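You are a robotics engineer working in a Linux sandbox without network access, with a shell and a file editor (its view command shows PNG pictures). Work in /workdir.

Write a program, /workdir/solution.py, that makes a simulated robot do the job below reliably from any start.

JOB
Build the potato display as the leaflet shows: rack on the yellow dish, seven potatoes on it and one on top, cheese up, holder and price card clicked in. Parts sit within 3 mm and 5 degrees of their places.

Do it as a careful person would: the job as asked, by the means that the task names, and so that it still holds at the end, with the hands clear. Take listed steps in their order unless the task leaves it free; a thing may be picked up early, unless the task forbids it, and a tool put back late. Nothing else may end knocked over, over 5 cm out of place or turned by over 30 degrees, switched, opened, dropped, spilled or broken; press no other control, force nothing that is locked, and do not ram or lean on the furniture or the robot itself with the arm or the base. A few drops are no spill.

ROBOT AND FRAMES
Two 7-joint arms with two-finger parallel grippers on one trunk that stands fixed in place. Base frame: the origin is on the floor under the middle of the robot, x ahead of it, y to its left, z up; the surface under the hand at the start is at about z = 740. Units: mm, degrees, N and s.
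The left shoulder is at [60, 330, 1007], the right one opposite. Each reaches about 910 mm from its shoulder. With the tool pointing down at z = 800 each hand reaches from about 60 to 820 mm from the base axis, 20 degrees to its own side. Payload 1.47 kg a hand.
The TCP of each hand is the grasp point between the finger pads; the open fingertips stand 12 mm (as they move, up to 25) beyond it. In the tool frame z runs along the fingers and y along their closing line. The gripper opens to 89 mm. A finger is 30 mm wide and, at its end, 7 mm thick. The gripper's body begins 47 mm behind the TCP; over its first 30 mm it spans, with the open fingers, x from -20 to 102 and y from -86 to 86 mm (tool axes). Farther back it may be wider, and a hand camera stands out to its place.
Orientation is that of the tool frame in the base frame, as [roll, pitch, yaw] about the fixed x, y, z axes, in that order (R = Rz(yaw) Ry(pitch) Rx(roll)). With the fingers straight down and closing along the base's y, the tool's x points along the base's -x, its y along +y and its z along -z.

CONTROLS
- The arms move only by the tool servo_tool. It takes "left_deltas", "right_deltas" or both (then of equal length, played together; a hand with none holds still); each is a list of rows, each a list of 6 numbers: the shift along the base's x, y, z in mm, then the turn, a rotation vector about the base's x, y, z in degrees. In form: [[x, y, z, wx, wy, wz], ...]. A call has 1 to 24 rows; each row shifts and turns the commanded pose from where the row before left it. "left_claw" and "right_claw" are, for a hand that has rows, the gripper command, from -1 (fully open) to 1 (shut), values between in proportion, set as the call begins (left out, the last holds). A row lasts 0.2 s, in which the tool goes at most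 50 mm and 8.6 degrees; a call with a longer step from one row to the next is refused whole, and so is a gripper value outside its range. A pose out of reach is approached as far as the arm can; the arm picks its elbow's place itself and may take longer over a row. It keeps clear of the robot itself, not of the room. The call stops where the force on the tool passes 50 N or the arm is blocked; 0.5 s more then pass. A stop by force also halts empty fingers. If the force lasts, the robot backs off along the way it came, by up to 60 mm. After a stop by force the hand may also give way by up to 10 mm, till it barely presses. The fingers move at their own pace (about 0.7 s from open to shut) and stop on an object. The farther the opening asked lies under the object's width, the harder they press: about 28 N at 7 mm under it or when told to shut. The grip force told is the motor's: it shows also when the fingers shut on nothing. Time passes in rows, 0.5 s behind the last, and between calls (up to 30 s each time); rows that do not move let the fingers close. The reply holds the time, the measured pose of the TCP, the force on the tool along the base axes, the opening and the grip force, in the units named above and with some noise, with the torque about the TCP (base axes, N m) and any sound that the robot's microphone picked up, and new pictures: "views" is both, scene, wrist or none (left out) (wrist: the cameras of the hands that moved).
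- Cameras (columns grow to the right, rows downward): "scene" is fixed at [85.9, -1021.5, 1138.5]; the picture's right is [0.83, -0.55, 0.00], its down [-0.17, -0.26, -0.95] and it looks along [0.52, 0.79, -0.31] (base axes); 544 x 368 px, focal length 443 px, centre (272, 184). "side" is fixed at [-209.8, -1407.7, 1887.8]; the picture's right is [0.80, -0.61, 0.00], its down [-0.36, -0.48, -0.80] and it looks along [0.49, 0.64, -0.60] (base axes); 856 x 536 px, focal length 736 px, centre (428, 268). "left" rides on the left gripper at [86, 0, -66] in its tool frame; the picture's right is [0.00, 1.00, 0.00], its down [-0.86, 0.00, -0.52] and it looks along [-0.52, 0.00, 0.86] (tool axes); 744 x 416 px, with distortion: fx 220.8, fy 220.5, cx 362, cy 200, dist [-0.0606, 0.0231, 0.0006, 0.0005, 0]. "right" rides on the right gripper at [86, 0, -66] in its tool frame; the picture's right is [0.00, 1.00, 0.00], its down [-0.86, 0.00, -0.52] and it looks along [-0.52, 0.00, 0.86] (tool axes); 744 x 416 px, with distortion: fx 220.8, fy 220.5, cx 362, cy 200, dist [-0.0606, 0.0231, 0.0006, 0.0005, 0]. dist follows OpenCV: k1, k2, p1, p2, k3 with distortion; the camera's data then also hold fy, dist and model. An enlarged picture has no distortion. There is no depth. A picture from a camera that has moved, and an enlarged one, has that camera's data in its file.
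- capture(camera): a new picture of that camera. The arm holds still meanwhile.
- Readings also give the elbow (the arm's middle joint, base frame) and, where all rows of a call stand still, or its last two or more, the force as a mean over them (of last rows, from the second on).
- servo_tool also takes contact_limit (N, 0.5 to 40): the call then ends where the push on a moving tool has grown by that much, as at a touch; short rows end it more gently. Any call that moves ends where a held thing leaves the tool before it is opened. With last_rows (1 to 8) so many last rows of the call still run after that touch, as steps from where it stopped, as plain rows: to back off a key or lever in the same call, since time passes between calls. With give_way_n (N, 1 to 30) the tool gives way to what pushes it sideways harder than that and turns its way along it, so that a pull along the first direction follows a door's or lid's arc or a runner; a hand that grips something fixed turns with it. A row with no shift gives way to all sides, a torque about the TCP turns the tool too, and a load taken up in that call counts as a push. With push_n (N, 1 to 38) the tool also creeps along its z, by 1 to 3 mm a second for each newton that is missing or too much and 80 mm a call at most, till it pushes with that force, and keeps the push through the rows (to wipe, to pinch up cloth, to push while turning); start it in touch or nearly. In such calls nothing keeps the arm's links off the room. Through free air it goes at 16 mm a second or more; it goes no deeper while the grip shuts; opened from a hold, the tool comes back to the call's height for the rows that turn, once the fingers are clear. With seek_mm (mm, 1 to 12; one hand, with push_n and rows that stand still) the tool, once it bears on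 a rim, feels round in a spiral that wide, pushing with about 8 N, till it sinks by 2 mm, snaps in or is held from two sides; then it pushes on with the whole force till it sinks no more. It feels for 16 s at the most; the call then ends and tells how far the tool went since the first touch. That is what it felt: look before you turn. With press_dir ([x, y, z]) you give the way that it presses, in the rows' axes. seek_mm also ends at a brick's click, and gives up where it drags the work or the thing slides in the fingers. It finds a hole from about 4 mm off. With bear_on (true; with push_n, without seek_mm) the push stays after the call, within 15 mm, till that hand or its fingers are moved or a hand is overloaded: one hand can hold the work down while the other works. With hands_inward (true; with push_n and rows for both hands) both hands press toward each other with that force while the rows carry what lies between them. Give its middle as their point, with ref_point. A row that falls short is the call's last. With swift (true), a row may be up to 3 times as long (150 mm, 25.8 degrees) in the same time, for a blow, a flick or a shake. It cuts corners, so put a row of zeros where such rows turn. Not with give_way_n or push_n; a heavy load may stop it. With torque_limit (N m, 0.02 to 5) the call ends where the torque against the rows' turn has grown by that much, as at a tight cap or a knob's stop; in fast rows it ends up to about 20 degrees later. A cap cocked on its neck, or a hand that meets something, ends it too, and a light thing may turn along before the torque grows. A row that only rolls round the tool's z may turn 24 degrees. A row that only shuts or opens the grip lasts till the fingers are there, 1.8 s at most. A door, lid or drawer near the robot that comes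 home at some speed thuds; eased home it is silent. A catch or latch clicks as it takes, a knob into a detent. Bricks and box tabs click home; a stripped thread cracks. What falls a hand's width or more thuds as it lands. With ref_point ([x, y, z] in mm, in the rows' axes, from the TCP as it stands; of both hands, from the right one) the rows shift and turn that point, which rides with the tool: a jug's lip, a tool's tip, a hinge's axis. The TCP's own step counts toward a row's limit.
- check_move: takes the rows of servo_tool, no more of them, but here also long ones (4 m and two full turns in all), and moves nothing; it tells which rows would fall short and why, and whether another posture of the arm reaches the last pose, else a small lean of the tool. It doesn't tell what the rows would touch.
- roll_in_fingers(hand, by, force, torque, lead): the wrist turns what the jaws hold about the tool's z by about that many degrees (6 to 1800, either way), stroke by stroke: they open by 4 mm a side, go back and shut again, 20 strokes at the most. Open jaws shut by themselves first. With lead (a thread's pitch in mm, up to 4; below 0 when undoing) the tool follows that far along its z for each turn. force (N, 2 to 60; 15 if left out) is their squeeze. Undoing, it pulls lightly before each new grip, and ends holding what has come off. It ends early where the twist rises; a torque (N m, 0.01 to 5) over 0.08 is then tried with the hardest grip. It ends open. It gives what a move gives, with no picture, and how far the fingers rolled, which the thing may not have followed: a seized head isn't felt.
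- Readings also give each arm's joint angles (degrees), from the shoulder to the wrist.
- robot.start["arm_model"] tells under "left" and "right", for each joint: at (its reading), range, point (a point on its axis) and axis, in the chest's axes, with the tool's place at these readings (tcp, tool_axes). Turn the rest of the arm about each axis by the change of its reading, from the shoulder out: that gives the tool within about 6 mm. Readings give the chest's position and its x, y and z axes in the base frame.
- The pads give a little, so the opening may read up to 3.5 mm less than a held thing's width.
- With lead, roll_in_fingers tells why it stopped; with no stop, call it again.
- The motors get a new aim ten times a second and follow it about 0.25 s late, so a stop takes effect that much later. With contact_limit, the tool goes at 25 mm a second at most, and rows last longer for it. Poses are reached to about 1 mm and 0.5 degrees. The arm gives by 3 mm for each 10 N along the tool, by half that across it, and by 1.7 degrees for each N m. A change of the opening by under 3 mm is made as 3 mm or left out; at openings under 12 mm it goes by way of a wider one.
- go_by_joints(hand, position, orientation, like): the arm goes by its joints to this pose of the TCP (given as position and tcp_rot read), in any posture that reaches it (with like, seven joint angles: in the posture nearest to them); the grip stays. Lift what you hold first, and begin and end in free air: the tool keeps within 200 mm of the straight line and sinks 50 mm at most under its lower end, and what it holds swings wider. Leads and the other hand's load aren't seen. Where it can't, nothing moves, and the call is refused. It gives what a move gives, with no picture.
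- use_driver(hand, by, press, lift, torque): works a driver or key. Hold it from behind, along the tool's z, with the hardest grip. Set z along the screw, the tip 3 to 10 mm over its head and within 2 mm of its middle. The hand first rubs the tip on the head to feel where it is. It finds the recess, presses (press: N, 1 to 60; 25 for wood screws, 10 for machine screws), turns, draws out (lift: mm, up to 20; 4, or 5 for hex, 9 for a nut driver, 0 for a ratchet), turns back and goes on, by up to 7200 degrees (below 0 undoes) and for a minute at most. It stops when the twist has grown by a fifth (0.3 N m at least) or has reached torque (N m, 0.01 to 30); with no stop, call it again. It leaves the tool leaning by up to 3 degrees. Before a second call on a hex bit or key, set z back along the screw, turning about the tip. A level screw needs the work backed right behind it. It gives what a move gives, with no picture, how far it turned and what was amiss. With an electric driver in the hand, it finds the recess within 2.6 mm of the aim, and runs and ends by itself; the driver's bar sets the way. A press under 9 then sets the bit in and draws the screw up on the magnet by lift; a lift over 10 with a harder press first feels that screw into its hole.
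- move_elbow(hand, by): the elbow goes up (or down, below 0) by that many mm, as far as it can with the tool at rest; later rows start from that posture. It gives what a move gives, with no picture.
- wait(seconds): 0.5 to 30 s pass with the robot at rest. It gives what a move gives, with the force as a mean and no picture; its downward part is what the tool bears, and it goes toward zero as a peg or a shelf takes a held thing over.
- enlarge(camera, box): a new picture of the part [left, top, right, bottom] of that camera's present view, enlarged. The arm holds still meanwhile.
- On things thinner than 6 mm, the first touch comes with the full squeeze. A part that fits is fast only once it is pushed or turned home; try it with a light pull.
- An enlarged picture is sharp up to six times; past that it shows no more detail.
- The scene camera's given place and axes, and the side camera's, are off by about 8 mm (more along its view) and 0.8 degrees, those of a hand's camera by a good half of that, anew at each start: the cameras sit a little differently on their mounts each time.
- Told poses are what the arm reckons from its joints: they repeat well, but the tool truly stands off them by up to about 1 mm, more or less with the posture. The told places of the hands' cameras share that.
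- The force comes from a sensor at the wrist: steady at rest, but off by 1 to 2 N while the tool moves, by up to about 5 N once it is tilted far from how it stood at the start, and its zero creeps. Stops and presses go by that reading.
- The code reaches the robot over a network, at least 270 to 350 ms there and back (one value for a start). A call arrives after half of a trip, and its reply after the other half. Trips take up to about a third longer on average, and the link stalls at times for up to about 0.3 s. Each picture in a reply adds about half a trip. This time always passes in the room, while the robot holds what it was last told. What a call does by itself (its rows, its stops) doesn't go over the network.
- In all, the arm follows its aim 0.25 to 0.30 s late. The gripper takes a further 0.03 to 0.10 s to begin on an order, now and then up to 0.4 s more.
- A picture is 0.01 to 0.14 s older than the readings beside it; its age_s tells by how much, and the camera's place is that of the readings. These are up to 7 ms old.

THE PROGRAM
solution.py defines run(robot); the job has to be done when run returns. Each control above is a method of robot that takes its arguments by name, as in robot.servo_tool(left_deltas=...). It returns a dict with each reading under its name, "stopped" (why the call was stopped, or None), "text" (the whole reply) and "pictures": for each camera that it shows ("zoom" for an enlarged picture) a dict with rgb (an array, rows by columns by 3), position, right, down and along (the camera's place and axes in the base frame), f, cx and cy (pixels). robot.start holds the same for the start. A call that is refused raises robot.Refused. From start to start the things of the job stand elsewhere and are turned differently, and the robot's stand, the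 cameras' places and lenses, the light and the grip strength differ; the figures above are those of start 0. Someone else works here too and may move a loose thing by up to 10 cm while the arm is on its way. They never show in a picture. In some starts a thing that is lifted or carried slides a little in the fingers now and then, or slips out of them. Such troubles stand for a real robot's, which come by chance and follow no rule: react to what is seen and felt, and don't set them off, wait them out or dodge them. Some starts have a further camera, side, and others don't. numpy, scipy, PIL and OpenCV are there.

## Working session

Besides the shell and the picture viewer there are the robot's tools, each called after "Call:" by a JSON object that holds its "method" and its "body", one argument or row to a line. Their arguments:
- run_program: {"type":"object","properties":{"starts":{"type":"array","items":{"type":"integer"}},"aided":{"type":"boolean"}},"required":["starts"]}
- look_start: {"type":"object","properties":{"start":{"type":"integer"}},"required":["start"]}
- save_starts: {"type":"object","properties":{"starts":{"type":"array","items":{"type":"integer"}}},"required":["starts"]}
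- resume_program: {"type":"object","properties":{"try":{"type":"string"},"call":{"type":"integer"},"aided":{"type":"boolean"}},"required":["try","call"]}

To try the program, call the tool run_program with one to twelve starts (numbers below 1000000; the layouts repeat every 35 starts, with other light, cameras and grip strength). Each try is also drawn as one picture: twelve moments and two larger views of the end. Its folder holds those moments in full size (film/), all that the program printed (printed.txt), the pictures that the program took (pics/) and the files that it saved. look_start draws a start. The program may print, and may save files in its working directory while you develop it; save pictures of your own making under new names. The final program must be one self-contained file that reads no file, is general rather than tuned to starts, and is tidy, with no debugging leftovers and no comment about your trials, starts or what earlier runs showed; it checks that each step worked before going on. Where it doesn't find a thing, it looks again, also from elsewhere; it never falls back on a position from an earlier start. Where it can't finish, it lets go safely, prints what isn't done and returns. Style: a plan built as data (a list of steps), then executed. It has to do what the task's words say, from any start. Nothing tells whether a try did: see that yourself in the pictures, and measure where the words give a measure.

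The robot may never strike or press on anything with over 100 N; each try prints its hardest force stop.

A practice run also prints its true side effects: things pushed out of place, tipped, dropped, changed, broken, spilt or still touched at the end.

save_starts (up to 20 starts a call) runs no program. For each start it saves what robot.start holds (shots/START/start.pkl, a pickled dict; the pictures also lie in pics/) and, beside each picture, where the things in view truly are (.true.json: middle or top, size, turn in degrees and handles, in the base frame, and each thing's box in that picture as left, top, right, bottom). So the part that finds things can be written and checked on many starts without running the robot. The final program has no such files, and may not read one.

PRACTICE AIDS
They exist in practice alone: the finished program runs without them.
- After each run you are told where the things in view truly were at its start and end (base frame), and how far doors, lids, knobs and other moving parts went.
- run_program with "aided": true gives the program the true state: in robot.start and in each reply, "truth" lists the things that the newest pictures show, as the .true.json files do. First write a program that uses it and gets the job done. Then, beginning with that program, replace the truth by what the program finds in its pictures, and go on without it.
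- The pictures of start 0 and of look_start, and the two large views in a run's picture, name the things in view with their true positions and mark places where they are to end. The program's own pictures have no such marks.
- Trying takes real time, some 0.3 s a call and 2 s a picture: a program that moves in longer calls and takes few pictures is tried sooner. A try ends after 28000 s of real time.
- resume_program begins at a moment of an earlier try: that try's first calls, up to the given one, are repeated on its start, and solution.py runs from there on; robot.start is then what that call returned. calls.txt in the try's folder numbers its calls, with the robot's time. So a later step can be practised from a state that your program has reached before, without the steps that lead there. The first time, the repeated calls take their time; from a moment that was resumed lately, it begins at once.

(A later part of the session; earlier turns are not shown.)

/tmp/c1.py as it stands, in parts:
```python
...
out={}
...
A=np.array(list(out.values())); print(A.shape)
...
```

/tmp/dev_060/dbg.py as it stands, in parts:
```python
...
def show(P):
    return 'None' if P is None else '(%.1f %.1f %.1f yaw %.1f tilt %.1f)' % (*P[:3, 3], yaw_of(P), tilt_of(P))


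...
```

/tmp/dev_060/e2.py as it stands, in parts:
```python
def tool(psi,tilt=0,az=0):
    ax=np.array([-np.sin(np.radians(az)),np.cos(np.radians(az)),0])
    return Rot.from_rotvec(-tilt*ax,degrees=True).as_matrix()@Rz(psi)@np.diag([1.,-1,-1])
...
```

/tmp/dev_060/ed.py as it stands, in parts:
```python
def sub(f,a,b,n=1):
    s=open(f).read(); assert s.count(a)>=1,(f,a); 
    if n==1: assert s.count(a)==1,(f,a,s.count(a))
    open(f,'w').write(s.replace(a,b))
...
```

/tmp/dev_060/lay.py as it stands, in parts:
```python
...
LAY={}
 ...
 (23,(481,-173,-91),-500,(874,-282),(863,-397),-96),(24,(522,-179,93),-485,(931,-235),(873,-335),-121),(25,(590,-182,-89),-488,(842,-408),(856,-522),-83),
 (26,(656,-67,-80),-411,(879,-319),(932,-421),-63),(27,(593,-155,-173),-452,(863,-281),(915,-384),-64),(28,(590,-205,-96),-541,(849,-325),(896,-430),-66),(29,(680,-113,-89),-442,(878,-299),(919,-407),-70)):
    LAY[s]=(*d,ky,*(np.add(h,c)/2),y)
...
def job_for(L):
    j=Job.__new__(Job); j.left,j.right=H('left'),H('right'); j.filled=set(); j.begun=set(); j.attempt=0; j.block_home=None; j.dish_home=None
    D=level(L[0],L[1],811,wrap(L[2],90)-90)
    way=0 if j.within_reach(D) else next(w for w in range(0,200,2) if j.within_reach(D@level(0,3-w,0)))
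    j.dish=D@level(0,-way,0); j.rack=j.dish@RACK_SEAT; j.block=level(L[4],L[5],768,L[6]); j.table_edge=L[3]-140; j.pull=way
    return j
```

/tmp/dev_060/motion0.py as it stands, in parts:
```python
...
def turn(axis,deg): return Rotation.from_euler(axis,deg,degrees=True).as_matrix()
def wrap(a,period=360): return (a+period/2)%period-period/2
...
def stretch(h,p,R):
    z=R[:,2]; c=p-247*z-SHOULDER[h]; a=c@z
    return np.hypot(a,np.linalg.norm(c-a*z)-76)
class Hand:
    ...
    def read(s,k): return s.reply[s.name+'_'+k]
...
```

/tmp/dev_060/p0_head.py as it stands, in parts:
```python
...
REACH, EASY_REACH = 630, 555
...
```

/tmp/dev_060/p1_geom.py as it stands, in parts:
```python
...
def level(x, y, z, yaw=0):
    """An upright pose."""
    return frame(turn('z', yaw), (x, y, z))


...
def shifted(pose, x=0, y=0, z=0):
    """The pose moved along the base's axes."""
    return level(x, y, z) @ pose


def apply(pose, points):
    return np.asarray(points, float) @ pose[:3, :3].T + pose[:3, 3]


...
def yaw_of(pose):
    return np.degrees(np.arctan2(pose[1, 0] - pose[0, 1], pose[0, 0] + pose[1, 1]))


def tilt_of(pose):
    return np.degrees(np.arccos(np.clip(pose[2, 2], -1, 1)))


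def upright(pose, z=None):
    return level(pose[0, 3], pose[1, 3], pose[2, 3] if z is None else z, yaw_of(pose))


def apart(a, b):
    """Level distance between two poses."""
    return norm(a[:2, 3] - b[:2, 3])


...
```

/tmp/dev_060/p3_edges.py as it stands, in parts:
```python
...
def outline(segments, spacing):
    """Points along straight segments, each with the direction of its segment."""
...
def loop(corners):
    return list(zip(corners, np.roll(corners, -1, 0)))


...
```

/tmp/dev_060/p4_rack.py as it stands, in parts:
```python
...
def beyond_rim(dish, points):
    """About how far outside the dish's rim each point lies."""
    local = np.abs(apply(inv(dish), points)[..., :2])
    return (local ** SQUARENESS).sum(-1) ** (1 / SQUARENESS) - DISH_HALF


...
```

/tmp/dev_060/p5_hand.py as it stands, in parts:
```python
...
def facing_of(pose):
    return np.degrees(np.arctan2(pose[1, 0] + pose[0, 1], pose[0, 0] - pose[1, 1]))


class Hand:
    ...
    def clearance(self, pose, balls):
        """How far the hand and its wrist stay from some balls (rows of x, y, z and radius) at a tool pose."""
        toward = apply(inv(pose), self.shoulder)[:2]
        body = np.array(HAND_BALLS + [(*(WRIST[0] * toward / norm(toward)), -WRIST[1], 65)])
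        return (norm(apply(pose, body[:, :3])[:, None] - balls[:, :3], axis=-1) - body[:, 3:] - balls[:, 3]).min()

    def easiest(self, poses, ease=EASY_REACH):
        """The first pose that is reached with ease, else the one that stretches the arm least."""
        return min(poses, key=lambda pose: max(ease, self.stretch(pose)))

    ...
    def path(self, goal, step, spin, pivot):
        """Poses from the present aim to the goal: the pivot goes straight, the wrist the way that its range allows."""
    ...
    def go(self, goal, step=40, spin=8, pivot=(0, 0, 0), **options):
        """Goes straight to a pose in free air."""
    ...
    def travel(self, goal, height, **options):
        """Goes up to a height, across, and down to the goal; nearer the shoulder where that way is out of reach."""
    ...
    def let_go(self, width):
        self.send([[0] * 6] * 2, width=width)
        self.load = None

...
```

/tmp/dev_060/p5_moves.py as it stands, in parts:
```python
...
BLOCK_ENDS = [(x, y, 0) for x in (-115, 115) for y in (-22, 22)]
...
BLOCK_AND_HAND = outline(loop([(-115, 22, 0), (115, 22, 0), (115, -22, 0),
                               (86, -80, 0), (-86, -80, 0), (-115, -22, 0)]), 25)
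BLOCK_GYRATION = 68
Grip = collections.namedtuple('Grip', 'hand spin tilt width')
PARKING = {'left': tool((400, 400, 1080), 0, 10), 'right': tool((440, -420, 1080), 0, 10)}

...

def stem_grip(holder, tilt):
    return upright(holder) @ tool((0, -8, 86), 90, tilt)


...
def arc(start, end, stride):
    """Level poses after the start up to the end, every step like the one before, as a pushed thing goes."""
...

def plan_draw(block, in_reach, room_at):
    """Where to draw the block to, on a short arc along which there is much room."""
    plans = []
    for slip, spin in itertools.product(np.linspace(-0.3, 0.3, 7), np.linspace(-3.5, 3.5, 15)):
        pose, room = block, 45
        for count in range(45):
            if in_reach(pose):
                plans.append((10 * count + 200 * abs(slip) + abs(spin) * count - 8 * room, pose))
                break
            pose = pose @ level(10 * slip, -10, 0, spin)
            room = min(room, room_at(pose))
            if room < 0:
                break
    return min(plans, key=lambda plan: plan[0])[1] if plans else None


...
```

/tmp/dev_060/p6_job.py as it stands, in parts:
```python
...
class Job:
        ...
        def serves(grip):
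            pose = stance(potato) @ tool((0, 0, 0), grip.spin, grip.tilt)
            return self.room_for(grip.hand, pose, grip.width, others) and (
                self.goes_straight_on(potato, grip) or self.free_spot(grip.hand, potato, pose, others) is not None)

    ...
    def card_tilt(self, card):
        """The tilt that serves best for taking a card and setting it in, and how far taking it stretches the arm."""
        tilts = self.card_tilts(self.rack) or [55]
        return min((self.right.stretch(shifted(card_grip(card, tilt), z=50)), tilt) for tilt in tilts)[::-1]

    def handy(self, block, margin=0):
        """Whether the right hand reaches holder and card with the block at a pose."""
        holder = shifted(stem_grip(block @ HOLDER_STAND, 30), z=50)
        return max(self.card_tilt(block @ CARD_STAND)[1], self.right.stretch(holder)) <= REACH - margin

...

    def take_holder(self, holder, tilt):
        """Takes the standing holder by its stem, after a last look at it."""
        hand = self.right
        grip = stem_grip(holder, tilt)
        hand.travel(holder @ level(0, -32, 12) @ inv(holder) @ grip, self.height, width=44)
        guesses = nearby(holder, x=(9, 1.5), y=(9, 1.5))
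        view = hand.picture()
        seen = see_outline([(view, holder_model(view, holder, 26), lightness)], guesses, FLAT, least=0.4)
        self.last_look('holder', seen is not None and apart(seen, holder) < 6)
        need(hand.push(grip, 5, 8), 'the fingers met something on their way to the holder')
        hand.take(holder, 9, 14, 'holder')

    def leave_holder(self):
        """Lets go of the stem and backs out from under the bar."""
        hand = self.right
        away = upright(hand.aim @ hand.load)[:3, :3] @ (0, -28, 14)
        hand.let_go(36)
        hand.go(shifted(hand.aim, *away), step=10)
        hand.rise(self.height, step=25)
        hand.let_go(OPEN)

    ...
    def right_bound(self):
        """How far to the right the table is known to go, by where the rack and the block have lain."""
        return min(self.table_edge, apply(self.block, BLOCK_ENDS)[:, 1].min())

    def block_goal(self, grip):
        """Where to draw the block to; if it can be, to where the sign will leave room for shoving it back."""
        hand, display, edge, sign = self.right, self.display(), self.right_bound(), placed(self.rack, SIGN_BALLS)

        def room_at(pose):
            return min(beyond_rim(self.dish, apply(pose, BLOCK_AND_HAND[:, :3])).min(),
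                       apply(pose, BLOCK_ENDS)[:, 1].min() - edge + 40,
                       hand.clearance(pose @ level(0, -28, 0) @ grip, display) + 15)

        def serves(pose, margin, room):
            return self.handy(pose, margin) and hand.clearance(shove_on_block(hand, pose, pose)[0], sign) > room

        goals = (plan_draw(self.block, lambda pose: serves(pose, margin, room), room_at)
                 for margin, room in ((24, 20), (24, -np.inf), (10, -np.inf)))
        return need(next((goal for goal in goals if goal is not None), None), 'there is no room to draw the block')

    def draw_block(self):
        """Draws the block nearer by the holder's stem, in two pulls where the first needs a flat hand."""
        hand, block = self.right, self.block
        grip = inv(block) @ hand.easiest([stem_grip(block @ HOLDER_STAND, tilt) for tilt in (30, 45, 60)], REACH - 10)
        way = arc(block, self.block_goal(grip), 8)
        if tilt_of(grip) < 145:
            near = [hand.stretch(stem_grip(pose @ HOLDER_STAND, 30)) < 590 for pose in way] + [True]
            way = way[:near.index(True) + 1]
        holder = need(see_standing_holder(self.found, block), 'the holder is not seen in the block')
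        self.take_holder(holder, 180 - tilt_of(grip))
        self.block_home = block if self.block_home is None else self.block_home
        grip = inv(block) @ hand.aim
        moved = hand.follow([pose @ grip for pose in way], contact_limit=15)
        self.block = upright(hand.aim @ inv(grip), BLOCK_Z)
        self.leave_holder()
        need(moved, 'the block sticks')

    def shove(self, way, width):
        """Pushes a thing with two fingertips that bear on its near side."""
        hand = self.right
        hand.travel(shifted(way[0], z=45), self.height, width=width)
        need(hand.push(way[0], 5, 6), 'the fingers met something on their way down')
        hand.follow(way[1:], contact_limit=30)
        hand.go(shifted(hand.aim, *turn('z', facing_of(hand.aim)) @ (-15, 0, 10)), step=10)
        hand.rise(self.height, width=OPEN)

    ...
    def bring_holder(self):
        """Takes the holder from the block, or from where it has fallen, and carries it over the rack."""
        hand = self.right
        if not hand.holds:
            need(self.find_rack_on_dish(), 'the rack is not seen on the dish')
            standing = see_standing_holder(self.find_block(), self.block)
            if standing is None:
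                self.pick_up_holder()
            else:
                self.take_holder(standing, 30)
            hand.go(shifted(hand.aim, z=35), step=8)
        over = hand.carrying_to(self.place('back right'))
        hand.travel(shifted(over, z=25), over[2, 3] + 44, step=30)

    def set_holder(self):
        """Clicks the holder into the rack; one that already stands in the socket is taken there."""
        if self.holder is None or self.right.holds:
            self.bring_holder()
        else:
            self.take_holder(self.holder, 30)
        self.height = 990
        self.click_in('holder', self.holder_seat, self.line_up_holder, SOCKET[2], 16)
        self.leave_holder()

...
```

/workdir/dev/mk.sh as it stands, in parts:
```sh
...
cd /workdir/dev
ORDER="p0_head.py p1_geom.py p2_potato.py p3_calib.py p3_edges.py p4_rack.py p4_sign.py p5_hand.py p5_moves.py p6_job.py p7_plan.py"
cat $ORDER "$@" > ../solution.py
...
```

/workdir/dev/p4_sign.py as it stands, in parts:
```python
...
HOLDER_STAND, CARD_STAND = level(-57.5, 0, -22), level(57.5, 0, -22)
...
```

```bash
cd /workdir/dev; python3 - <<'EOF'
s=open('lay.py').read()
s=s.replace("(29,(680,-113,-89),-442,(878,-299),(919,-407),-70)):","""(29,(680,-113,-89),-442,(878,-299),(919,-407),-70),
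 (30,(624,-153,-93),-504,(730,-466),(770,-574),-70),(31,(667,-220,-90),-556,(908,-390),(881,-502),-104),(32,(514,-163,-175),-518,(879,-372),(896,-486),-82),
 (33,(613,-114,-89),-429,(762,-358),(802,-466),-70),(34,(616,-238,-89),-533,(950,-300),(899,-404),-117)):""")
s=s.replace("j.block_home=None;","j.block_home=None; j.holder=None;")
open('lay.py','w').write(s)
EOF
cat > /tmp/l1.py <<'EOF'
from lay import *
for s,L in LAY.items():
    j=job_for(L); hand=j.right; block=j.block
    st=[round(hand.stretch(stem_grip(block@HOLDER_STAND,t))) for t in (30,45,60,75)]
    gap=beyond_rim(j.dish,apply(block,BLOCK_ENDS)).min()
    msg='handy'
    if not j.handy(block):
        grip = inv(block) @ hand.easiest([stem_grip(block @ HOLDER_STAND, tilt) for tilt in (30, 45, 60)], REACH - 10)
        try: g=j.block_goal(grip); msg=show(g)[:-10]+' way %.0f'%apart(g,block)
        except Trouble as e: msg=str(e)
    print(s,'dish %.0f %.0f %.0f'%(L[0],L[1],wrap(L[2],90)),'pull',j.pull,'rack y %.0f'%L[3],'block %.0f %.0f %.0f'%L[4:],'rel %.0f %.0f'%(L[4]-L[0],L[5]-L[1]),'gap %.0f'%gap,st,msg)
EOF
./py /tmp/l1.py
```

```text
0 dish 575 -186 -3 pull 0 rack y -529 block 802 -514 -55 rel 228 -328 gap 116 [566, 540, 526, 523] (660.1 -540.4 768.0 yaw -107.5 way 145
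1 dish 597 -164 3 pull 0 rack y -495 block 842 -413 -66 rel 245 -249 gap 71 [575, 541, 523, 518] (727.0 -446.1 768.0 yaw -108.0 way 120
2 dish 684 -232 -3 pull 46 rack y -555 block 846 -544 -102 rel 162 -312 gap 119 [616, 579, 565, 577] (773.3 -511.0 768.0 yaw -130.0 way 79
3 dish 627 -176 -1 pull 0 rack y -517 block 860 -467 -104 rel 233 -291 gap 129 [622, 586, 571, 574] (805.0 -443.9 768.0 yaw -125.0 way 60
4 dish 589 -199 3 pull 0 rack y -528 block 834 -408 -89 rel 245 -208 gap 87 [576, 540, 527, 538] (762.0 -416.6 768.0 yaw -113.5 way 73
5 dish 607 -158 5 pull 0 rack y -483 block 826 -472 -65 rel 219 -314 gap 107 [570, 537, 519, 514] (699.7 -480.8 768.0 yaw -110.5 way 127
6 dish 555 -167 -20 pull 0 rack y -481 block 866 -440 -85 rel 312 -272 gap 183 [607, 571, 556, 560] (769.8 -421.1 768.0 yaw -120.0 way 98
7 dish 626 -149 2 pull 0 rack y -444 block 870 -368 -123 rel 244 -218 gap 155 [666, 634, 615, 609] (810.0 -351.2 768.0 yaw -120.0 way 63
8 dish 598 -212 0 pull 0 rack y -542 block 784 -554 -98 rel 186 -342 gap 120 [554, 518, 505, 513] (717.4 -533.6 768.0 yaw -119.0 way 70
9 dish 635 -116 -1 pull 0 rack y -452 block 767 -474 -68 rel 132 -358 gap 113 [511, 478, 461, 457] (665.9 -455.4 768.0 yaw -103.0 way 103
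10 dish 636 -175 -2 pull 0 rack y -522 block 832 -454 -109 rel 196 -279 gap 104 [600, 564, 548, 547] (795.6 -437.6 768.0 yaw -123.0 way 40
11 dish 579 -114 5 pull 0 rack y -452 block 850 -434 -63 rel 270 -320 gap 134 [586, 554, 535, 530] (723.6 -447.2 768.0 yaw -108.5 way 127
12 dish 469 -177 8 pull 0 rack y -517 block 764 -382 -78 rel 294 -205 gap 109 [497, 461, 448, 449] (713.9 -386.3 768.0 yaw -95.5 way 50
13 dish 631 -143 -2 pull 0 rack y -437 block 792 -420 -95 rel 161 -278 gap 58 [541, 504, 492, 504] (740.2 -425.7 768.0 yaw -110.0 way 52
14 dish 618 -187 -6 pull 0 rack y -505 block 896 -439 -68 rel 278 -252 gap 106 [632, 598, 579, 574] (749.4 -476.1 768.0 yaw -120.5 way 151
15 dish 623 -203 2 pull 0 rack y -522 block 898 -441 -116 rel 276 -238 gap 174 [678, 642, 624, 619] (810.4 -393.7 768.0 yaw -121.0 way 100
16 dish 529 -212 -13 pull 0 rack y -542 block 843 -438 -68 rel 314 -226 gap 139 [579, 545, 527, 522] (725.8 -444.1 768.0 yaw -110.0 way 117
17 dish 595 -209 4 pull 0 rack y -515 block 868 -349 -54 rel 274 -140 gap 51 [600, 568, 550, 545] (647.6 -497.7 768.0 yaw -93.0 way 266
18 dish 597 -293 -3 pull 0 rack y -632 block 826 -511 -104 rel 229 -218 gap 108 [593, 557, 543, 551] (771.0 -487.9 768.0 yaw -125.0 way 60
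19 dish 608 -155 -2 pull 0 rack y -489 block 720 -459 -89 rel 112 -304 gap 58 [467, 431, 420, 426] (690.5 -458.0 768.0 yaw -98.0 way 30
20 dish 615 -128 -2 pull 0 rack y -424 block 878 -313 -112 rel 264 -185 gap 154 [659, 625, 606, 600] (808.7 -297.9 768.0 yaw -115.5 way 71
21 dish 617 -270 0 pull 0 rack y -569 block 866 -472 -61 rel 250 -202 gap 52 [611, 580, 562, 557] (594.0 -567.5 768.0 yaw -104.5 way 289
22 dish 615 -180 6 pull 0 rack y -516 block 800 -468 -103 rel 184 -288 gap 89 [561, 524, 511, 517] (752.4 -452.3 768.0 yaw -118.0 way 50
23 dish 481 -173 -1 pull 0 rack y -500 block 868 -340 -96 rel 388 -166 gap 244 [620, 584, 569, 572] (809.3 -330.1 768.0 yaw -117.0 way 60
24 dish 522 -179 3 pull 0 rack y -485 block 902 -285 -121 rel 380 -106 gap 185 [705, 674, 656, 650] (803.3 -236.9 768.0 yaw -110.0 way 110
25 dish 590 -182 1 pull 0 rack y -488 block 849 -465 -83 rel 259 -283 gap 114 [592, 556, 540, 540] (751.7 -450.0 768.0 yaw -118.0 way 98
26 dish 656 -67 10 pull 58 rack y -411 block 906 -370 -63 rel 250 -303 gap 138 [635, 601, 582, 577] (770.1 -380.1 768.0 yaw -112.0 way 136
27 dish 593 -155 7 pull 0 rack y -452 block 889 -332 -64 rel 296 -178 gap 87 [618, 583, 565, 560] (656.4 -467.9 768.0 yaw -90.0 way 269
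28 dish 590 -205 -6 pull 0 rack y -541 block 872 -378 -66 rel 282 -172 gap 88 [603, 568, 550, 545] (645.4 -501.8 768.0 yaw -91.0 way 259
29 dish 680 -113 1 pull 46 rack y -442 block 898 -353 -70 rel 218 -240 gap 86 [628, 592, 575, 572] (762.0 -395.3 768.0 yaw -112.0 way 143
30 dish 624 -153 -3 pull 0 rack y -504 block 750 -520 -70 rel 126 -367 gap 118 [506, 474, 457, 452] (659.7 -511.6 768.0 yaw -101.5 way 91
31 dish 667 -220 0 pull 38 rack y -556 block 894 -446 -104 rel 228 -226 gap 141 [655, 619, 603, 605] (801.9 -434.1 768.0 yaw -126.5 way 93
32 dish 514 -163 5 pull 0 rack y -518 block 888 -429 -82 rel 374 -266 gap 202 [626, 589, 574, 575] (781.0 -411.2 768.0 yaw -120.5 way 108
33 dish 613 -114 1 pull 0 rack y -429 block 782 -412 -70 rel 169 -298 gap 72 [515, 481, 464, 460] (693.7 -424.4 768.0 yaw -97.0 way 89
34 dish 616 -238 1 pull 0 rack y -533 block 924 -352 -117 rel 308 -114 gap 141 [710, 676, 656, 650] there is no room to draw the block
```

```bash
cd /workdir/dev; cat > /tmp/l2.py <<'EOF'
from lay import *
import sys
for s in (34,24,7,20):
    j=job_for(LAY[s]); hand=j.right; block=j.block
    display,edge=j.display(),j.right_bound()
    grip = inv(block) @ hand.easiest([stem_grip(block @ HOLDER_STAND, tilt) for tilt in (30, 45, 60)], REACH - 10)
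    print(s,'tilt',180-tilt_of(grip))
    def parts(pose): return np.round([beyond_rim(j.dish, apply(pose, BLOCK_AND_HAND[:, :3])).min(), apply(pose, BLOCK_ENDS)[:, 1].min() - edge + 40, hand.clearance(pose @ level(0, -28, 0) @ grip, display) + 15,
       j.card_tilt(pose@CARD_STAND)[1], hand.stretch(shifted(stem_grip(pose @ HOLDER_STAND, 30), z=50)), hand.stretch(pose@grip)])
    for slip,spin in ((0.3,0),(0.3,2),(1,0),(1,1.5),(3,1.5)) if s==34 else ((0.3,1),):
        pose=block; print(' slip',slip,'spin',spin)
        st=10/np.hypot(1,slip)
        for k in range(25):
            if k%4==0: print('    ',show(pose)[:-10],parts(pose))
            pose=pose@level(st*slip,-st,0,spin)
            if parts(pose)[0]<-10: break
EOF
./py /tmp/l2.py; grep -n "takeholder\|drawblock" ../runs/061_start304/trace.txt | cut -c1-170 | head -12; grep -A12 "ACT block within" ../runs/061_start304/log.txt | cut -c1-260 | head -24
```

```text
34 tilt 59.999999999999986
 slip 0.3 spin 0
     (924.5 -352.0 768.0 yaw -117.0 [ 87. 249.  42. 713. 712. 656.]
     (885.1 -344.8 768.0 yaw -117.0 [ 53. 256.  31. 673. 674. 619.]
     (845.8 -337.7 768.0 yaw -117.0 [ 18. 263.   8. 634. 636. 581.]
 slip 0.3 spin 2
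     (924.5 -352.0 768.0 yaw -117.0 [ 87. 249.  42. 713. 712. 656.]
     (884.9 -346.9 768.0 yaw -109.0 [ 59. 250.  17. 709. 658. 602.]
     (844.9 -347.4 768.0 yaw -101.0 [ 23. 249.  14. 704. 605. 551.]
 slip 1 spin 0
     (924.5 -352.0 768.0 yaw -117.0 [ 87. 249.  42. 713. 712. 656.]
     (886.5 -364.4 768.0 yaw -117.0 [ 61. 236.  31. 681. 673. 618.]
     (848.4 -376.7 768.0 yaw -117.0 [ 36. 224.   9. 650. 634. 579.]
     (810.4 -389.1 768.0 yaw -117.0 [ 11. 211.  21. 620. 595. 540.]
 slip 1 spin 1.5
     (924.5 -352.0 768.0 yaw -117.0 [ 87. 249.  42. 713. 712. 656.]
     (887.0 -365.8 768.0 yaw -111.0 [ 66. 232.  25. 709. 662. 606.]
     (851.1 -383.5 768.0 yaw -105.0 [ 39. 213.  26. 706. 615. 561.]
     (817.3 -404.9 768.0 yaw -99.0 [  6. 191.  31. 703. 573. 520.]
     (785.9 -429.6 768.0 yaw -93.0 [-10. 167.  -3. 705. 535. 485.]
     (757.3 -457.5 768.0 yaw -87.0 [ -2. 139.  19. 711. 505. 453.]
     (731.7 -488.3 768.0 yaw -81.0 [ 13. 108.   9. 721. 482. 429.]
 slip 3 spin 1.5
     (924.5 -352.0 768.0 yaw -117.0 [ 87. 249.  42. 713. 712. 656.]
     (897.1 -381.2 768.0 yaw -111.0 [ 80. 217.  40. 724. 671. 615.]
     (873.0 -413.0 768.0 yaw -105.0 [ 65. 183.   7. 737. 636. 582.]
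     (852.3 -447.2 768.0 yaw -99.0 [ 51. 149.   4. 751. 609. 556.]
     (835.3 -483.4 768.0 yaw -93.0 [ 54. 114.  25. 772. 589. 537.]
     (822.1 -521.2 768.0 yaw -87.0 [ 76.  76.  61. 797. 579. 525.]
     (813.0 -560.1 768.0 yaw -81.0 [102.  36. 107. 826. 579. 523.]
24 tilt 59.999999999999986
 slip 0.3 spin 1
     (902.0 -285.0 768.0 yaw -121.0 [142. 270.  50. 657. 708. 656.]
     (863.0 -276.1 768.0 yaw -117.0 [108. 276.  41. 633. 663. 610.]
     (823.5 -270.0 768.0 yaw -113.0 [ 76. 281.  52. 610. 618. 564.]
     (783.6 -266.7 768.0 yaw -109.0 [ 45. 282.  13. 589. 572. 518.]
     (743.6 -266.1 768.0 yaw -105.0 [ 11. 282.   6. 568. 526. 472.]
7 tilt 59.999999999999986
 slip 0.3 spin 1
     (870.5 -367.5 768.0 yaw -123.0 [ 81. 148.  35. 641. 669. 615.]
     (831.8 -357.3 768.0 yaw -119.0 [ 45. 155.  37. 619. 624. 569.]
     (792.6 -349.8 768.0 yaw -115.0 [  6. 161.  26. 597. 578. 523.]
20 tilt 59.999999999999986
 slip 0.3 spin 1
     (878.5 -313.0 768.0 yaw -112.0 [ 81. 176.  26. 679. 662. 606.]
     (838.6 -310.3 768.0 yaw -108.0 [ 43. 177.  25. 658. 616. 560.]
     (798.6 -310.5 768.0 yaw -104.0 [  3. 177.  27. 638. 569. 514.]
146:180 256 takeholder r 8 [896.0, -214.0, 936.2] [179.8, -60.2, -30.6] F [2.0, 0.4, 3.3] w 44.1 [18, 62, -7, 48, -60, 40, 86] None
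147:181 258 takeholder r 4 [895.6, -214.0, 843.9] [179.8, -60.2, -30.6] F [1.6, 0.5, 2.7] w 44.1 [19, 71, -11, 45, -62, 36, 94] None
148:182 259 takeholder r 1 [895.5, -214.1, 843.8] [179.7, -60.1, -30.5] F [1.8, 0.8, 3.0] w 44.1 [19, 71, -11, 46, -62, 36, 94] None
149:184 262 takeholder r 7 [915.6, -226.4, 835.6] [180.0, -60.1, -30.6] F [1.9, 0.6, 2.6] w 44.1 [15, 87, -7, 20, -55, 41, 81] None
150:185 263 takeholder r 2 [915.5, -226.1, 835.5] [179.9, -60.2, -30.5] F [1.8, 0.7, 2.7] w 12.1 [15, 87, -8, 20, -56, 41, 81] None
151:186 269 drawblock r 14 [805.8, -175.4, 835.6] [-180.0, -60.0, -19.7] F [2.2, 0.1, 3.0] w 12.1 [29, 51, -19, 82, -89, 22, 122] None
152:187 271 drawblock r 2 [805.6, -175.0, 835.1] [179.9, -60.0, -19.6] F [1.6, 0.8, 2.4] w 35.9 [29, 51, -19, 82, -89, 22, 122] None
153:188 272 drawblock r 4 [779.0, -165.9, 849.1] [179.9, -60.0, -19.5] F [1.5, 0.9, 2.3] w 35.9 [32, 45, -20, 89, -91, 23, 125] None
154:189 273 drawblock r 1 [779.1, -165.7, 849.4] [179.9, -60.0, -19.6] F [1.6, 0.8, 2.3] w 35.9 [32, 45, -20, 89, -91, 23, 125] None
155:190 274 drawblock r 1 [779.1, -165.7, 849.4] [-180.0, -60.0, -19.6] F [1.8, 0.9, 2.1] w 35.9 [32, 45, -20, 89, -91, 23, 125] None
156:191 276 drawblock r 2 [787.8, -171.2, 846.2] [179.9, -60.0, -19.6] F [1.4, 0.9, 2.3] w 35.9 [31, 47, -20, 87, -91, 22, 124] None
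157:192 277 drawblock r 4 [787.6, -171.8, 934.3] [179.9, -59.9, -19.6] F [1.8, 0.8, 1.9] w 35.9 [29, 37, -17, 90, -81, 24, 108] None
ACT block within reach #179 250s R [-12, 26, 28, 87, -26, 42, 26] [231, -342, 1250]
    034_findblock_rz see_outline (930.6 -235.8 746.0 yaw -120.7 tilt 0.0) 0.87 
    035_takeholder_rw see_outline (930.7 -235.3 746.0 yaw -120.8 tilt 0.0) 0.92 
    ! #184 takeholder 262s r [915.6, -226.4, 835.6] [1.9, 0.6, 2.6] 44.1 [15, 87, -7, 20, -55, 41, 81] right hand out of reach, approached as far as the arm can: row 6 (row 6: the arm is stretched; short by 5.0 mm and 0.0 degrees)
    036_findblock_rz see_block (807.0 -238.5 768.0 yaw -107.0 tilt 0.0) 0.90 T(807 -237 754 yaw -107 tilt 0)
DONE block within reach #196 283s
ACT back right potato on the rack #196 283s R [4, 5, 10, 112, -14, 34, 24] [137, -315, 1294]
    038_fetchpotato_lz see_potato (532.3 110.6 783.3 yaw 176.9 tilt 0.3) 37 T(533 113 764 yaw 177 tilt 0)
    GRIP (532.3 110.6 783.3 yaw 176.9 tilt 0.3) right (180, 0, 65)
    039_takepotato_rz see_potato (531.9 111.6 784.4 yaw 177.0 tilt 0.3) 35 T(533 113 764 yaw 177 tilt 0)
    040_setpotato_rw see_rack (521.9 -178.2 815.4 yaw -87.1 tilt 0.1) 0.92 T(522 -178 820 yaw -87 tilt 0)
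    041_setpotato_rz see_potato (593.7 -223.6 899.5 yaw -90.1 tilt 2.5) 32 T(592 -222 879 yaw -90 tilt 2)
    in hand potato [0.5, 0.1, -0.4, -2.6, 1.2, -2.8]
```

```bash
cd /workdir/dev; cat ed.py; python3 - <<'EOF'
from ed import sub, between
sub('p5_moves.py','''def plan_draw(block, in_reach, room_at):
    """Where to draw the block to, on a short arc along which there is much room."""
    plans = []
    for slip, spin in itertools.product(np.linspace(-0.3, 0.3, 7), np.linspace(-3.5, 3.5, 15)):
''','''def plan_draw(block, in_reach, room_at, slips):
    """Where to draw the block to, on a short arc along which there is much room; a slip is a lengthwise share."""
    plans = []
    for slip, spin in itertools.product(slips, np.linspace(-3.5, 3.5, 15)):
''')
sub('p5_moves.py','''BLOCK_GYRATION = 68
''','''BLOCK_GYRATION = 68
SQUARELY, ASLANT = np.linspace(-0.3, 0.3, 7), (0.5, 0.75, 1, 1.4, 2, 3, -0.5, -1)
''')
sub('p6_job.py','''        goals = (plan_draw(self.block, lambda pose: serves(pose, margin, room), room_at)
                 for margin, room in ((24, 20), (24, -np.inf), (10, -np.inf)))
''','''        goals = (plan_draw(self.block, lambda pose: serves(pose, margin, room), room_at, slips)
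                 for slips in (SQUARELY, ASLANT) for margin, room in ((24, 20), (24, -np.inf), (10, -np.inf)))
''')
EOF
cat > /tmp/l3.py <<'EOF'
from lay import *
import sys,pickle
STAND={0:(0,0),1:(0,0),2:(50,-50),3:(50,0),6:(50,0),7:(0,50),8:(0,-50),9:(0,50),11:(0,50),18:(0,-100),20:(0,50),21:(0,-100),23:(50,50),24:(50,50),26:(50,100),27:(0,50),29:(50,50),31:(50,-50),33:(0,50),34:(50,0)}
def sample(rng):
    while True:
        a,b,c=rng.integers(35,size=3); st=np.array(STAND.get(c,(0,0)))
        D=np.array(LAY[a][:2])-STAND.get(a,(0,0))+rng.normal(0,12,2)+st
        B=np.array(LAY[b][4:6])-STAND.get(b,(0,0))+rng.normal(0,14,2)+st
        ky=LAY[a][3]-LAY[a][1]+D[1]
        L=(*D,LAY[a][2]+rng.normal(0,3),ky,*B,rng.uniform(-125,-54))
        if norm(B)>1012 or D[0]>700: continue
        if beyond_rim(level(L[0],L[1],811,L[2]),apply(level(L[4],L[5],768,L[6]),outline(loop([(-115,-22,0),(115,-22,0),(115,22,0),(-115,22,0)]),20)[:,:3])).min()<40: continue
        return L
if __name__=='__main__':
  rng=np.random.default_rng(int(sys.argv[1]))
  for s in range(int(sys.argv[2])):
    L=sample(rng) if s else LAY[34]
    j=job_for(L); hand=j.right; block=j.block
    st=[round(hand.stretch(stem_grip(block@HOLDER_STAND,t))) for t in (30,45,60)]
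    msg='handy'; t=time.time()
    if not j.handy(block):
        grip = inv(block) @ hand.easiest([stem_grip(block @ HOLDER_STAND, tilt) for tilt in (30, 45, 60)], REACH - 10)
        try:
            g=j.block_goal(grip); A=arc(block,g,10); gap=inv(block)@A[0]; slip=gap[0,3]/-gap[1,3]
            msg=show(g)[:-10]+' way %.0f slip %.2f %s'%(apart(g,block),slip,'ASLANT' if abs(slip)>0.4 else '')
        except Trouble as e: msg='NOROOM'
    print(s,np.round(L).astype(int).tolist(),'pull',j.pull,st,'FAR' if min(st)>664 else '',msg,'%.1fs'%(time.time()-t),flush=True)
EOF
(./py /tmp/l3.py 1 150 > /tmp/l3a.txt &  ./py /tmp/l3.py 2 150 > /tmp/l3b.txt; wait); cat /tmp/l3a.txt /tmp/l3b.txt | grep "ASLANT\|NOROOM\|FAR" | cut -c1-170; cat /tmp/l3?.txt | wc -l
```

```text
def sub(f,a,b,n=1):
    s=open(f).read(); assert s.count(a)>=1,(f,a); 
    if n==1: assert s.count(a)==1,(f,a,s.count(a))
    open(f,'w').write(s.replace(a,b))
def between(f,a,b,new):
    s=open(f).read(); i=s.index(a); j=s.index(b,i+1) if b else len(s); open(f,'w').write(s[:i]+new+s[j:])
0 [616, -238, -89, -533, 924, -352, -117] pull 0 [710, 676, 656]  (800.5 -411.7 768.0 yaw -121.0 way 138 slip 1.41 ASLANT 2.6s
6 [665, -134, -91, -430, 927, -287, -111] pull 24 [710, 676, 657]  (807.2 -354.4 768.0 yaw -119.4 way 138 slip 1.41 ASLANT 2.0s
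22 [628, -219, -92, -514, 864, -343, -94] pull 0 [612, 576, 561]  (748.0 -477.8 768.0 yaw -117.6 way 178 slip 2.07 ASLANT 0.7s
55 [640, -223, -96, -559, 906, -326, -124] pull 0 [707, 676, 658]  (805.9 -404.1 768.0 yaw -123.6 way 126 slip 3.00 ASLANT 1.0s
57 [601, -200, -9, -518, 850, -356, -76] pull 0 [582, 546, 530]  (727.1 -469.8 768.0 yaw -111.8 way 167 slip 1.02 ASLANT 2.0s
139 [644, -160, -88, -496, 943, -360, -125] pull 16 [744, 712, 693] FAR (822.8 -326.9 768.0 yaw -119.0 way 125 slip 0.30  1.6s
147 [635, -172, -92, -468, 859, -355, -84] pull 0 [597, 560, 547]  (758.8 -430.7 768.0 yaw -115.4 way 126 slip 1.02 ASLANT 1.3s
0 [616, -238, -89, -533, 924, -352, -117] pull 0 [710, 676, 656]  (800.5 -411.7 768.0 yaw -121.0 way 138 slip 1.41 ASLANT 2.5s
70 [671, -58, -81, -373, 914, -269, -122] pull 68 [722, 691, 673] FAR (805.7 -239.4 768.0 yaw -110.8 way 112 slip 0.20  0.5s
132 [678, -141, -87, -436, 946, -318, -114] pull 50 [728, 694, 675] FAR (811.3 -302.0 768.0 yaw -113.6 way 136 slip 0.30  0.5s
300
```

```bash
cd /workdir/dev; grep -n "take_holder\|stem_grip" p*.py dbg.py | cut -c1-170; python3 - <<'EOF'
from ed import sub, between
sub('p5_moves.py','''def stem_grip(holder, tilt):
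    return upright(holder) @ tool((0, -8, 86), 90, tilt)
''','''def stem_grip(holder, tilt=30, skew=0):
    return upright(holder) @ level(0, 0, 0, skew) @ tool((0, -8, 86), 90, tilt)


def backed_off(pose, back, up):
    """A tool pose moved away from what it faces, and raised."""
    return shifted(pose, *turn('z', facing_of(pose)) @ (-back, 0, up))
''')
sub('p5_moves.py','''SQUARELY, ASLANT =''','''DRAW_GRIPS = [(30, 0), (45, 0), (60, 0), (60, 10), (60, -10), (60, 20), (60, -20)]
SQUARELY, ASLANT =''')
sub('p6_job.py',"stem_grip(block @ HOLDER_STAND, 30), z=50)","stem_grip(block @ HOLDER_STAND), z=50)")
sub('p6_job.py','''    def take_holder(self, holder, tilt):
        """Takes the standing holder by its stem, after a last look at it."""
        hand = self.right
        grip = stem_grip(holder, tilt)
        hand.travel(holder @ level(0, -32, 12) @ inv(holder) @ grip, self.height, width=44)
''','''    def take_holder(self, holder, *manner):
        """Takes the standing holder by its stem, after a last look at it."""
        hand, grip = self.right, stem_grip(holder, *manner)
        hand.travel(backed_off(grip, 32, 12), self.height, width=44)
''')
sub('p6_job.py','''        away = upright(hand.aim @ hand.load)[:3, :3] @ (0, -28, 14)
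        hand.let_go(36)
        hand.go(shifted(hand.aim, *away), step=10)
''','''        hand.let_go(36)
        hand.go(backed_off(hand.aim, 28, 14), step=10)
''')
sub('p6_job.py',"hand.clearance(pose @ level(0, -28, 0) @ grip, display) + 15)","hand.clearance(backed_off(pose @ grip, 28, 0), display) + 15)")
sub('p6_job.py','''        grip = inv(block) @ hand.easiest([stem_grip(block @ HOLDER_STAND, tilt) for tilt in (30, 45, 60)], REACH - 10)
        way = arc(block, self.block_goal(grip), 8)
        if tilt_of(grip) < 145:
            near = [hand.stretch(stem_grip(pose @ HOLDER_STAND, 30)) < 590 for pose in way] + [True]
''','''        manner = min(DRAW_GRIPS, key=lambda how: max(REACH - 5, hand.stretch(stem_grip(block @ HOLDER_STAND, *how))))
        way = arc(block, self.block_goal(stem_grip(HOLDER_STAND, *manner)), 8)
        if manner != DRAW_GRIPS[0]:
            near = [hand.stretch(stem_grip(pose @ HOLDER_STAND)) < 590 for pose in way] + [True]
''')
sub('p6_job.py',"self.take_holder(holder, 180 - tilt_of(grip))","self.take_holder(holder, *manner)")
sub('p6_job.py',"self.take_holder(standing, 30)","self.take_holder(standing)")
sub('p6_job.py',"self.take_holder(self.holder, 30)","self.take_holder(self.holder)")
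sub('p6_job.py',"hand.go(shifted(hand.aim, *turn('z', facing_of(hand.aim)) @ (-15, 0, 10)), step=10)","hand.go(backed_off(hand.aim, 15, 10), step=10)")
EOF
cat > /tmp/l4.py <<'EOF'
from lay import *
import sys
sys.path.insert(0,'/tmp')
from l3 import sample
def plan(L):
    j=job_for(L); hand=j.right; out=[]
    for k in range(4):
        block=j.block
        if j.handy(block,0 if k==0 else -4): return out
        manner = min(DRAW_GRIPS, key=lambda how: max(REACH - 5, hand.stretch(stem_grip(block @ HOLDER_STAND, *how))))
        st=hand.stretch(stem_grip(block @ HOLDER_STAND, *manner))
        try: g=j.block_goal(stem_grip(HOLDER_STAND,*manner))
        except Trouble: return out+['NOROOM']
        way=arc(block,g,8); gap=inv(block)@way[0]
        if manner != DRAW_GRIPS[0]:
            near = [hand.stretch(stem_grip(pose @ HOLDER_STAND)) < 590 for pose in way] + [True]
            way = way[:near.index(True) + 1]
        j.block=way[-1]
        out.append('%s %.0f%s slip %.1f%s -> %.0f %.0f %.0f'%(manner,st,' FAR' if st>660 else '',gap[0,3]/-gap[1,3],' ASL' if abs(gap[0,3]/gap[1,3])>0.4 else '',*j.block[:2,3],yaw_of(j.block)))
    return out+['MANY']
if sys.argv[1]=='real':
    for s,L in LAY.items(): print(s,*plan(L),sep=' | ')
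else:
    rng=np.random.default_rng(int(sys.argv[1]))
    for s in range(int(sys.argv[2])):
        L=sample(rng); print(np.round(L).astype(int).tolist(),*plan(L),sep=' | ',flush=True)
EOF
./py /tmp/l4.py real > /tmp/l4r.txt & ./py /tmp/l4.py 1 300 > /tmp/l4a.txt; wait; cat /tmp/l4r.txt; grep "ASL\|NOROOM\|FAR\|MANY" /tmp/l4a.txt
```

```text
p5_moves.py:49:def stem_grip(holder, tilt):
p6_job.py:448:        holder = shifted(stem_grip(block @ HOLDER_STAND, 30), z=50)
p6_job.py:455:    def take_holder(self, holder, tilt):
p6_job.py:458:        grip = stem_grip(holder, tilt)
p6_job.py:510:        grip = inv(block) @ hand.easiest([stem_grip(block @ HOLDER_STAND, tilt) for tilt in (30, 45, 60)], REACH - 10)
p6_job.py:513:            near = [hand.stretch(stem_grip(pose @ HOLDER_STAND, 30)) < 590 for pose in way] + [True]
p6_job.py:516:        self.take_holder(holder, 180 - tilt_of(grip))
p6_job.py:637:                self.take_holder(standing, 30)
p6_job.py:647:            self.take_holder(self.holder, 30)
dbg.py:97:for _n in ('find_dish', 'find_loose_rack', 'find_block', 'fetch_potato', 'fallen_potato', 'move_aside', 'take_potato', 'take_holder', 'line_up_holder', 'line_up
0 | (30, 0) 566 slip 0.0 -> 660 -540 -108
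1 | (30, 0) 575 slip 0.2 -> 727 -446 -108
2 | (30, 0) 616 slip 0.0 -> 773 -511 -130
3 | (30, 0) 622 slip 0.0 -> 805 -444 -125
4 | (30, 0) 576 slip 0.3 -> 762 -417 -114
5 | (30, 0) 570 slip 0.0 -> 700 -481 -110
6 | (30, 0) 607 slip 0.0 -> 770 -421 -120
7 | (60, 0) 615 slip 0.3 -> 810 -351 -120
8 | (30, 0) 554 slip 0.0 -> 717 -534 -119
9 | (30, 0) 511 slip -0.3 -> 666 -455 -103
10 | (30, 0) 600 slip 0.0 -> 796 -438 -123
11 | (30, 0) 586 slip 0.0 -> 724 -447 -108
12 | (30, 0) 497 slip 0.0 -> 714 -386 -96
13 | (30, 0) 541 slip 0.3 -> 740 -426 -110
14 | (45, 0) 598 slip 0.3 -> 839 -471 -90 | (30, 0) 587 slip 0.1 -> 760 -462 -118
15 | (60, 0) 624 slip 0.0 -> 810 -394 -121
16 | (30, 0) 579 slip 0.0 -> 726 -444 -110
17 | (30, 0) 600 slip 0.3 -> 648 -498 -93
18 | (30, 0) 593 slip 0.0 -> 771 -488 -125
19 | (30, 0) 467 slip 0.0 -> 691 -458 -98
20 | (60, 0) 606 slip 0.2 -> 809 -298 -115
21 | (30, 0) 611 slip 0.2 -> 594 -567 -104
22 | (30, 0) 561 slip 0.0 -> 752 -452 -118
23 | (30, 0) 620 slip 0.1 -> 809 -330 -117
24 | (60, 20) 631 slip 0.1 -> 808 -249 -111
25 | (30, 0) 592 slip 0.0 -> 752 -450 -118
26 | (45, 0) 601 slip 0.0 -> 851 -388 -83 | (30, 0) 588 slip 0.0 -> 762 -380 -110
27 | (30, 0) 618 slip 0.3 -> 656 -468 -90
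28 | (30, 0) 603 slip 0.3 -> 645 -502 -91
29 | (45, 0) 592 slip 0.3 -> 849 -381 -86 | (30, 0) 589 slip 0.3 -> 768 -393 -114
30 | (30, 0) 506 slip -0.2 -> 660 -512 -102
31 | (45, 0) 619 slip 0.3 -> 802 -434 -127
32 | (45, 0) 589 slip 0.0 -> 833 -429 -101 | (30, 0) 589 slip 0.0 -> 785 -414 -119
33 | (30, 0) 515 slip 0.0 -> 694 -424 -97
34 | (60, 20) 643 slip 1.4 ASL -> 801 -412 -121
[665, -134, -91, -430, 927, -287, -111] | NOROOM
[628, -219, -92, -514, 864, -343, -94] | (30, 0) 612 slip 2.1 ASL -> 748 -478 -118
[640, -223, -96, -559, 906, -326, -124] | (60, 20) 633 slip 3.0 ASL -> 806 -404 -124
[601, -200, -9, -518, 850, -356, -76] | (30, 0) 582 slip 1.0 ASL -> 727 -470 -112
[623, -154, -83, -483, 906, -321, -114] | (60, 20) 623 slip 3.2 ASL -> 786 -424 -131
[644, -160, -88, -496, 943, -360, -125] | (60, 20) 670 FAR slip 0.2 -> 819 -314 -118
[635, -172, -92, -468, 859, -355, -84] | (30, 0) 597 slip 1.0 ASL -> 759 -431 -115
[644, -208, -90, -555, 845, -408, -93] | (30, 0) 591 slip 1.0 ASL -> 749 -466 -117
[674, -149, -11, -467, 929, -299, -82] | NOROOM
[631, -103, -168, -400, 943, -265, -119] | (60, 20) 672 FAR slip 0.3 -> 799 -242 -112
[621, -200, -8, -518, 873, -355, -76] | (30, 0) 605 slip 1.4 ASL -> 727 -516 -121
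[642, -281, -90, -576, 859, -417, -92] | (30, 0) 604 slip 1.4 ASL -> 716 -538 -119
[562, -193, -89, -488, 822, -323, -72] | (30, 0) 553 slip 1.0 ASL -> 718 -437 -105
[600, -201, -87, -530, 779, -389, -99] | (30, 0) 532 slip 2.1 ASL -> 721 -457 -113
```

```bash
cd /workdir/dev; cat > /tmp/l5.py <<'EOF'
from lay import *
for L in ([665, -134, -91, -430, 927, -287, -111],[674, -149, -11, -467, 929, -299, -82]):
    j=job_for(L); hand=j.right; block=j.block; display,edge=j.display(),j.right_bound()
    print(L,'pull',j.pull,show(j.dish))
    for manner in DRAW_GRIPS:
        grip=stem_grip(HOLDER_STAND,*manner); st=hand.stretch(block@grip)
        def parts(pose): return np.round([beyond_rim(j.dish, apply(pose, BLOCK_AND_HAND[:, :3])).min(), apply(pose, BLOCK_ENDS)[:, 1].min() - edge + 40, hand.clearance(backed_off(pose @ grip,28,0), display) + 15])
        try: g=show(j.block_goal(grip))
        except Trouble: g=None
        print('  ',manner,round(st),parts(block),g)
EOF
./py /tmp/l5.py
```

```text
[665, -134, -91, -430, 927, -287, -111] pull 24 (641.0 -133.6 811.0 yaw -91.0 tilt 0.0)
   (30, 0) 710 [ 89. 208. 101.] (788.0 -399.3 768.0 yaw -119.0 tilt 0.0)
   (45, 0) 675 [ 89. 208.  71.] (788.0 -399.3 768.0 yaw -119.0 tilt 0.0)
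   (60, 0) 656 [ 89. 208.  40.] (807.9 -355.7 768.0 yaw -119.0 tilt 0.0)
   (60, 10) 647 [ 89. 208.  14.] (807.5 -330.5 768.0 yaw -120.0 tilt 0.0)
   (60, -10) 672 [ 89. 208.  47.] (803.7 -383.1 768.0 yaw -121.5 tilt 0.0)
   (60, 20) 644 [ 89. 208.  -3.] None
   (60, -20) 695 [ 89. 208.  59.] (807.9 -355.7 768.0 yaw -119.0 tilt 0.0)
[674, -149, -11, -467, 929, -299, -82] pull 32 (642.6 -142.9 811.0 yaw -101.0 tilt 0.0)
   (30, 0) 668 [ 77. 231.  89.] (807.0 -316.6 768.0 yaw -118.0 tilt 0.0)
   (45, 0) 632 [ 77. 231.  58.] (807.0 -316.6 768.0 yaw -118.0 tilt 0.0)
   (60, 0) 617 [ 77. 231.  -8.] None
   (60, 10) 618 [ 77. 231.   8.] (740.2 -417.5 768.0 yaw -109.0 tilt 0.0)
   (60, -10) 617 [ 77. 231.  -4.] None
   (60, 20) 624 [ 77. 231.  37.] (807.0 -316.6 768.0 yaw -118.0 tilt 0.0)
   (60, -20) 620 [ 77. 231.  13.] (807.0 -316.6 768.0 yaw -118.0 tilt 0.0)
```

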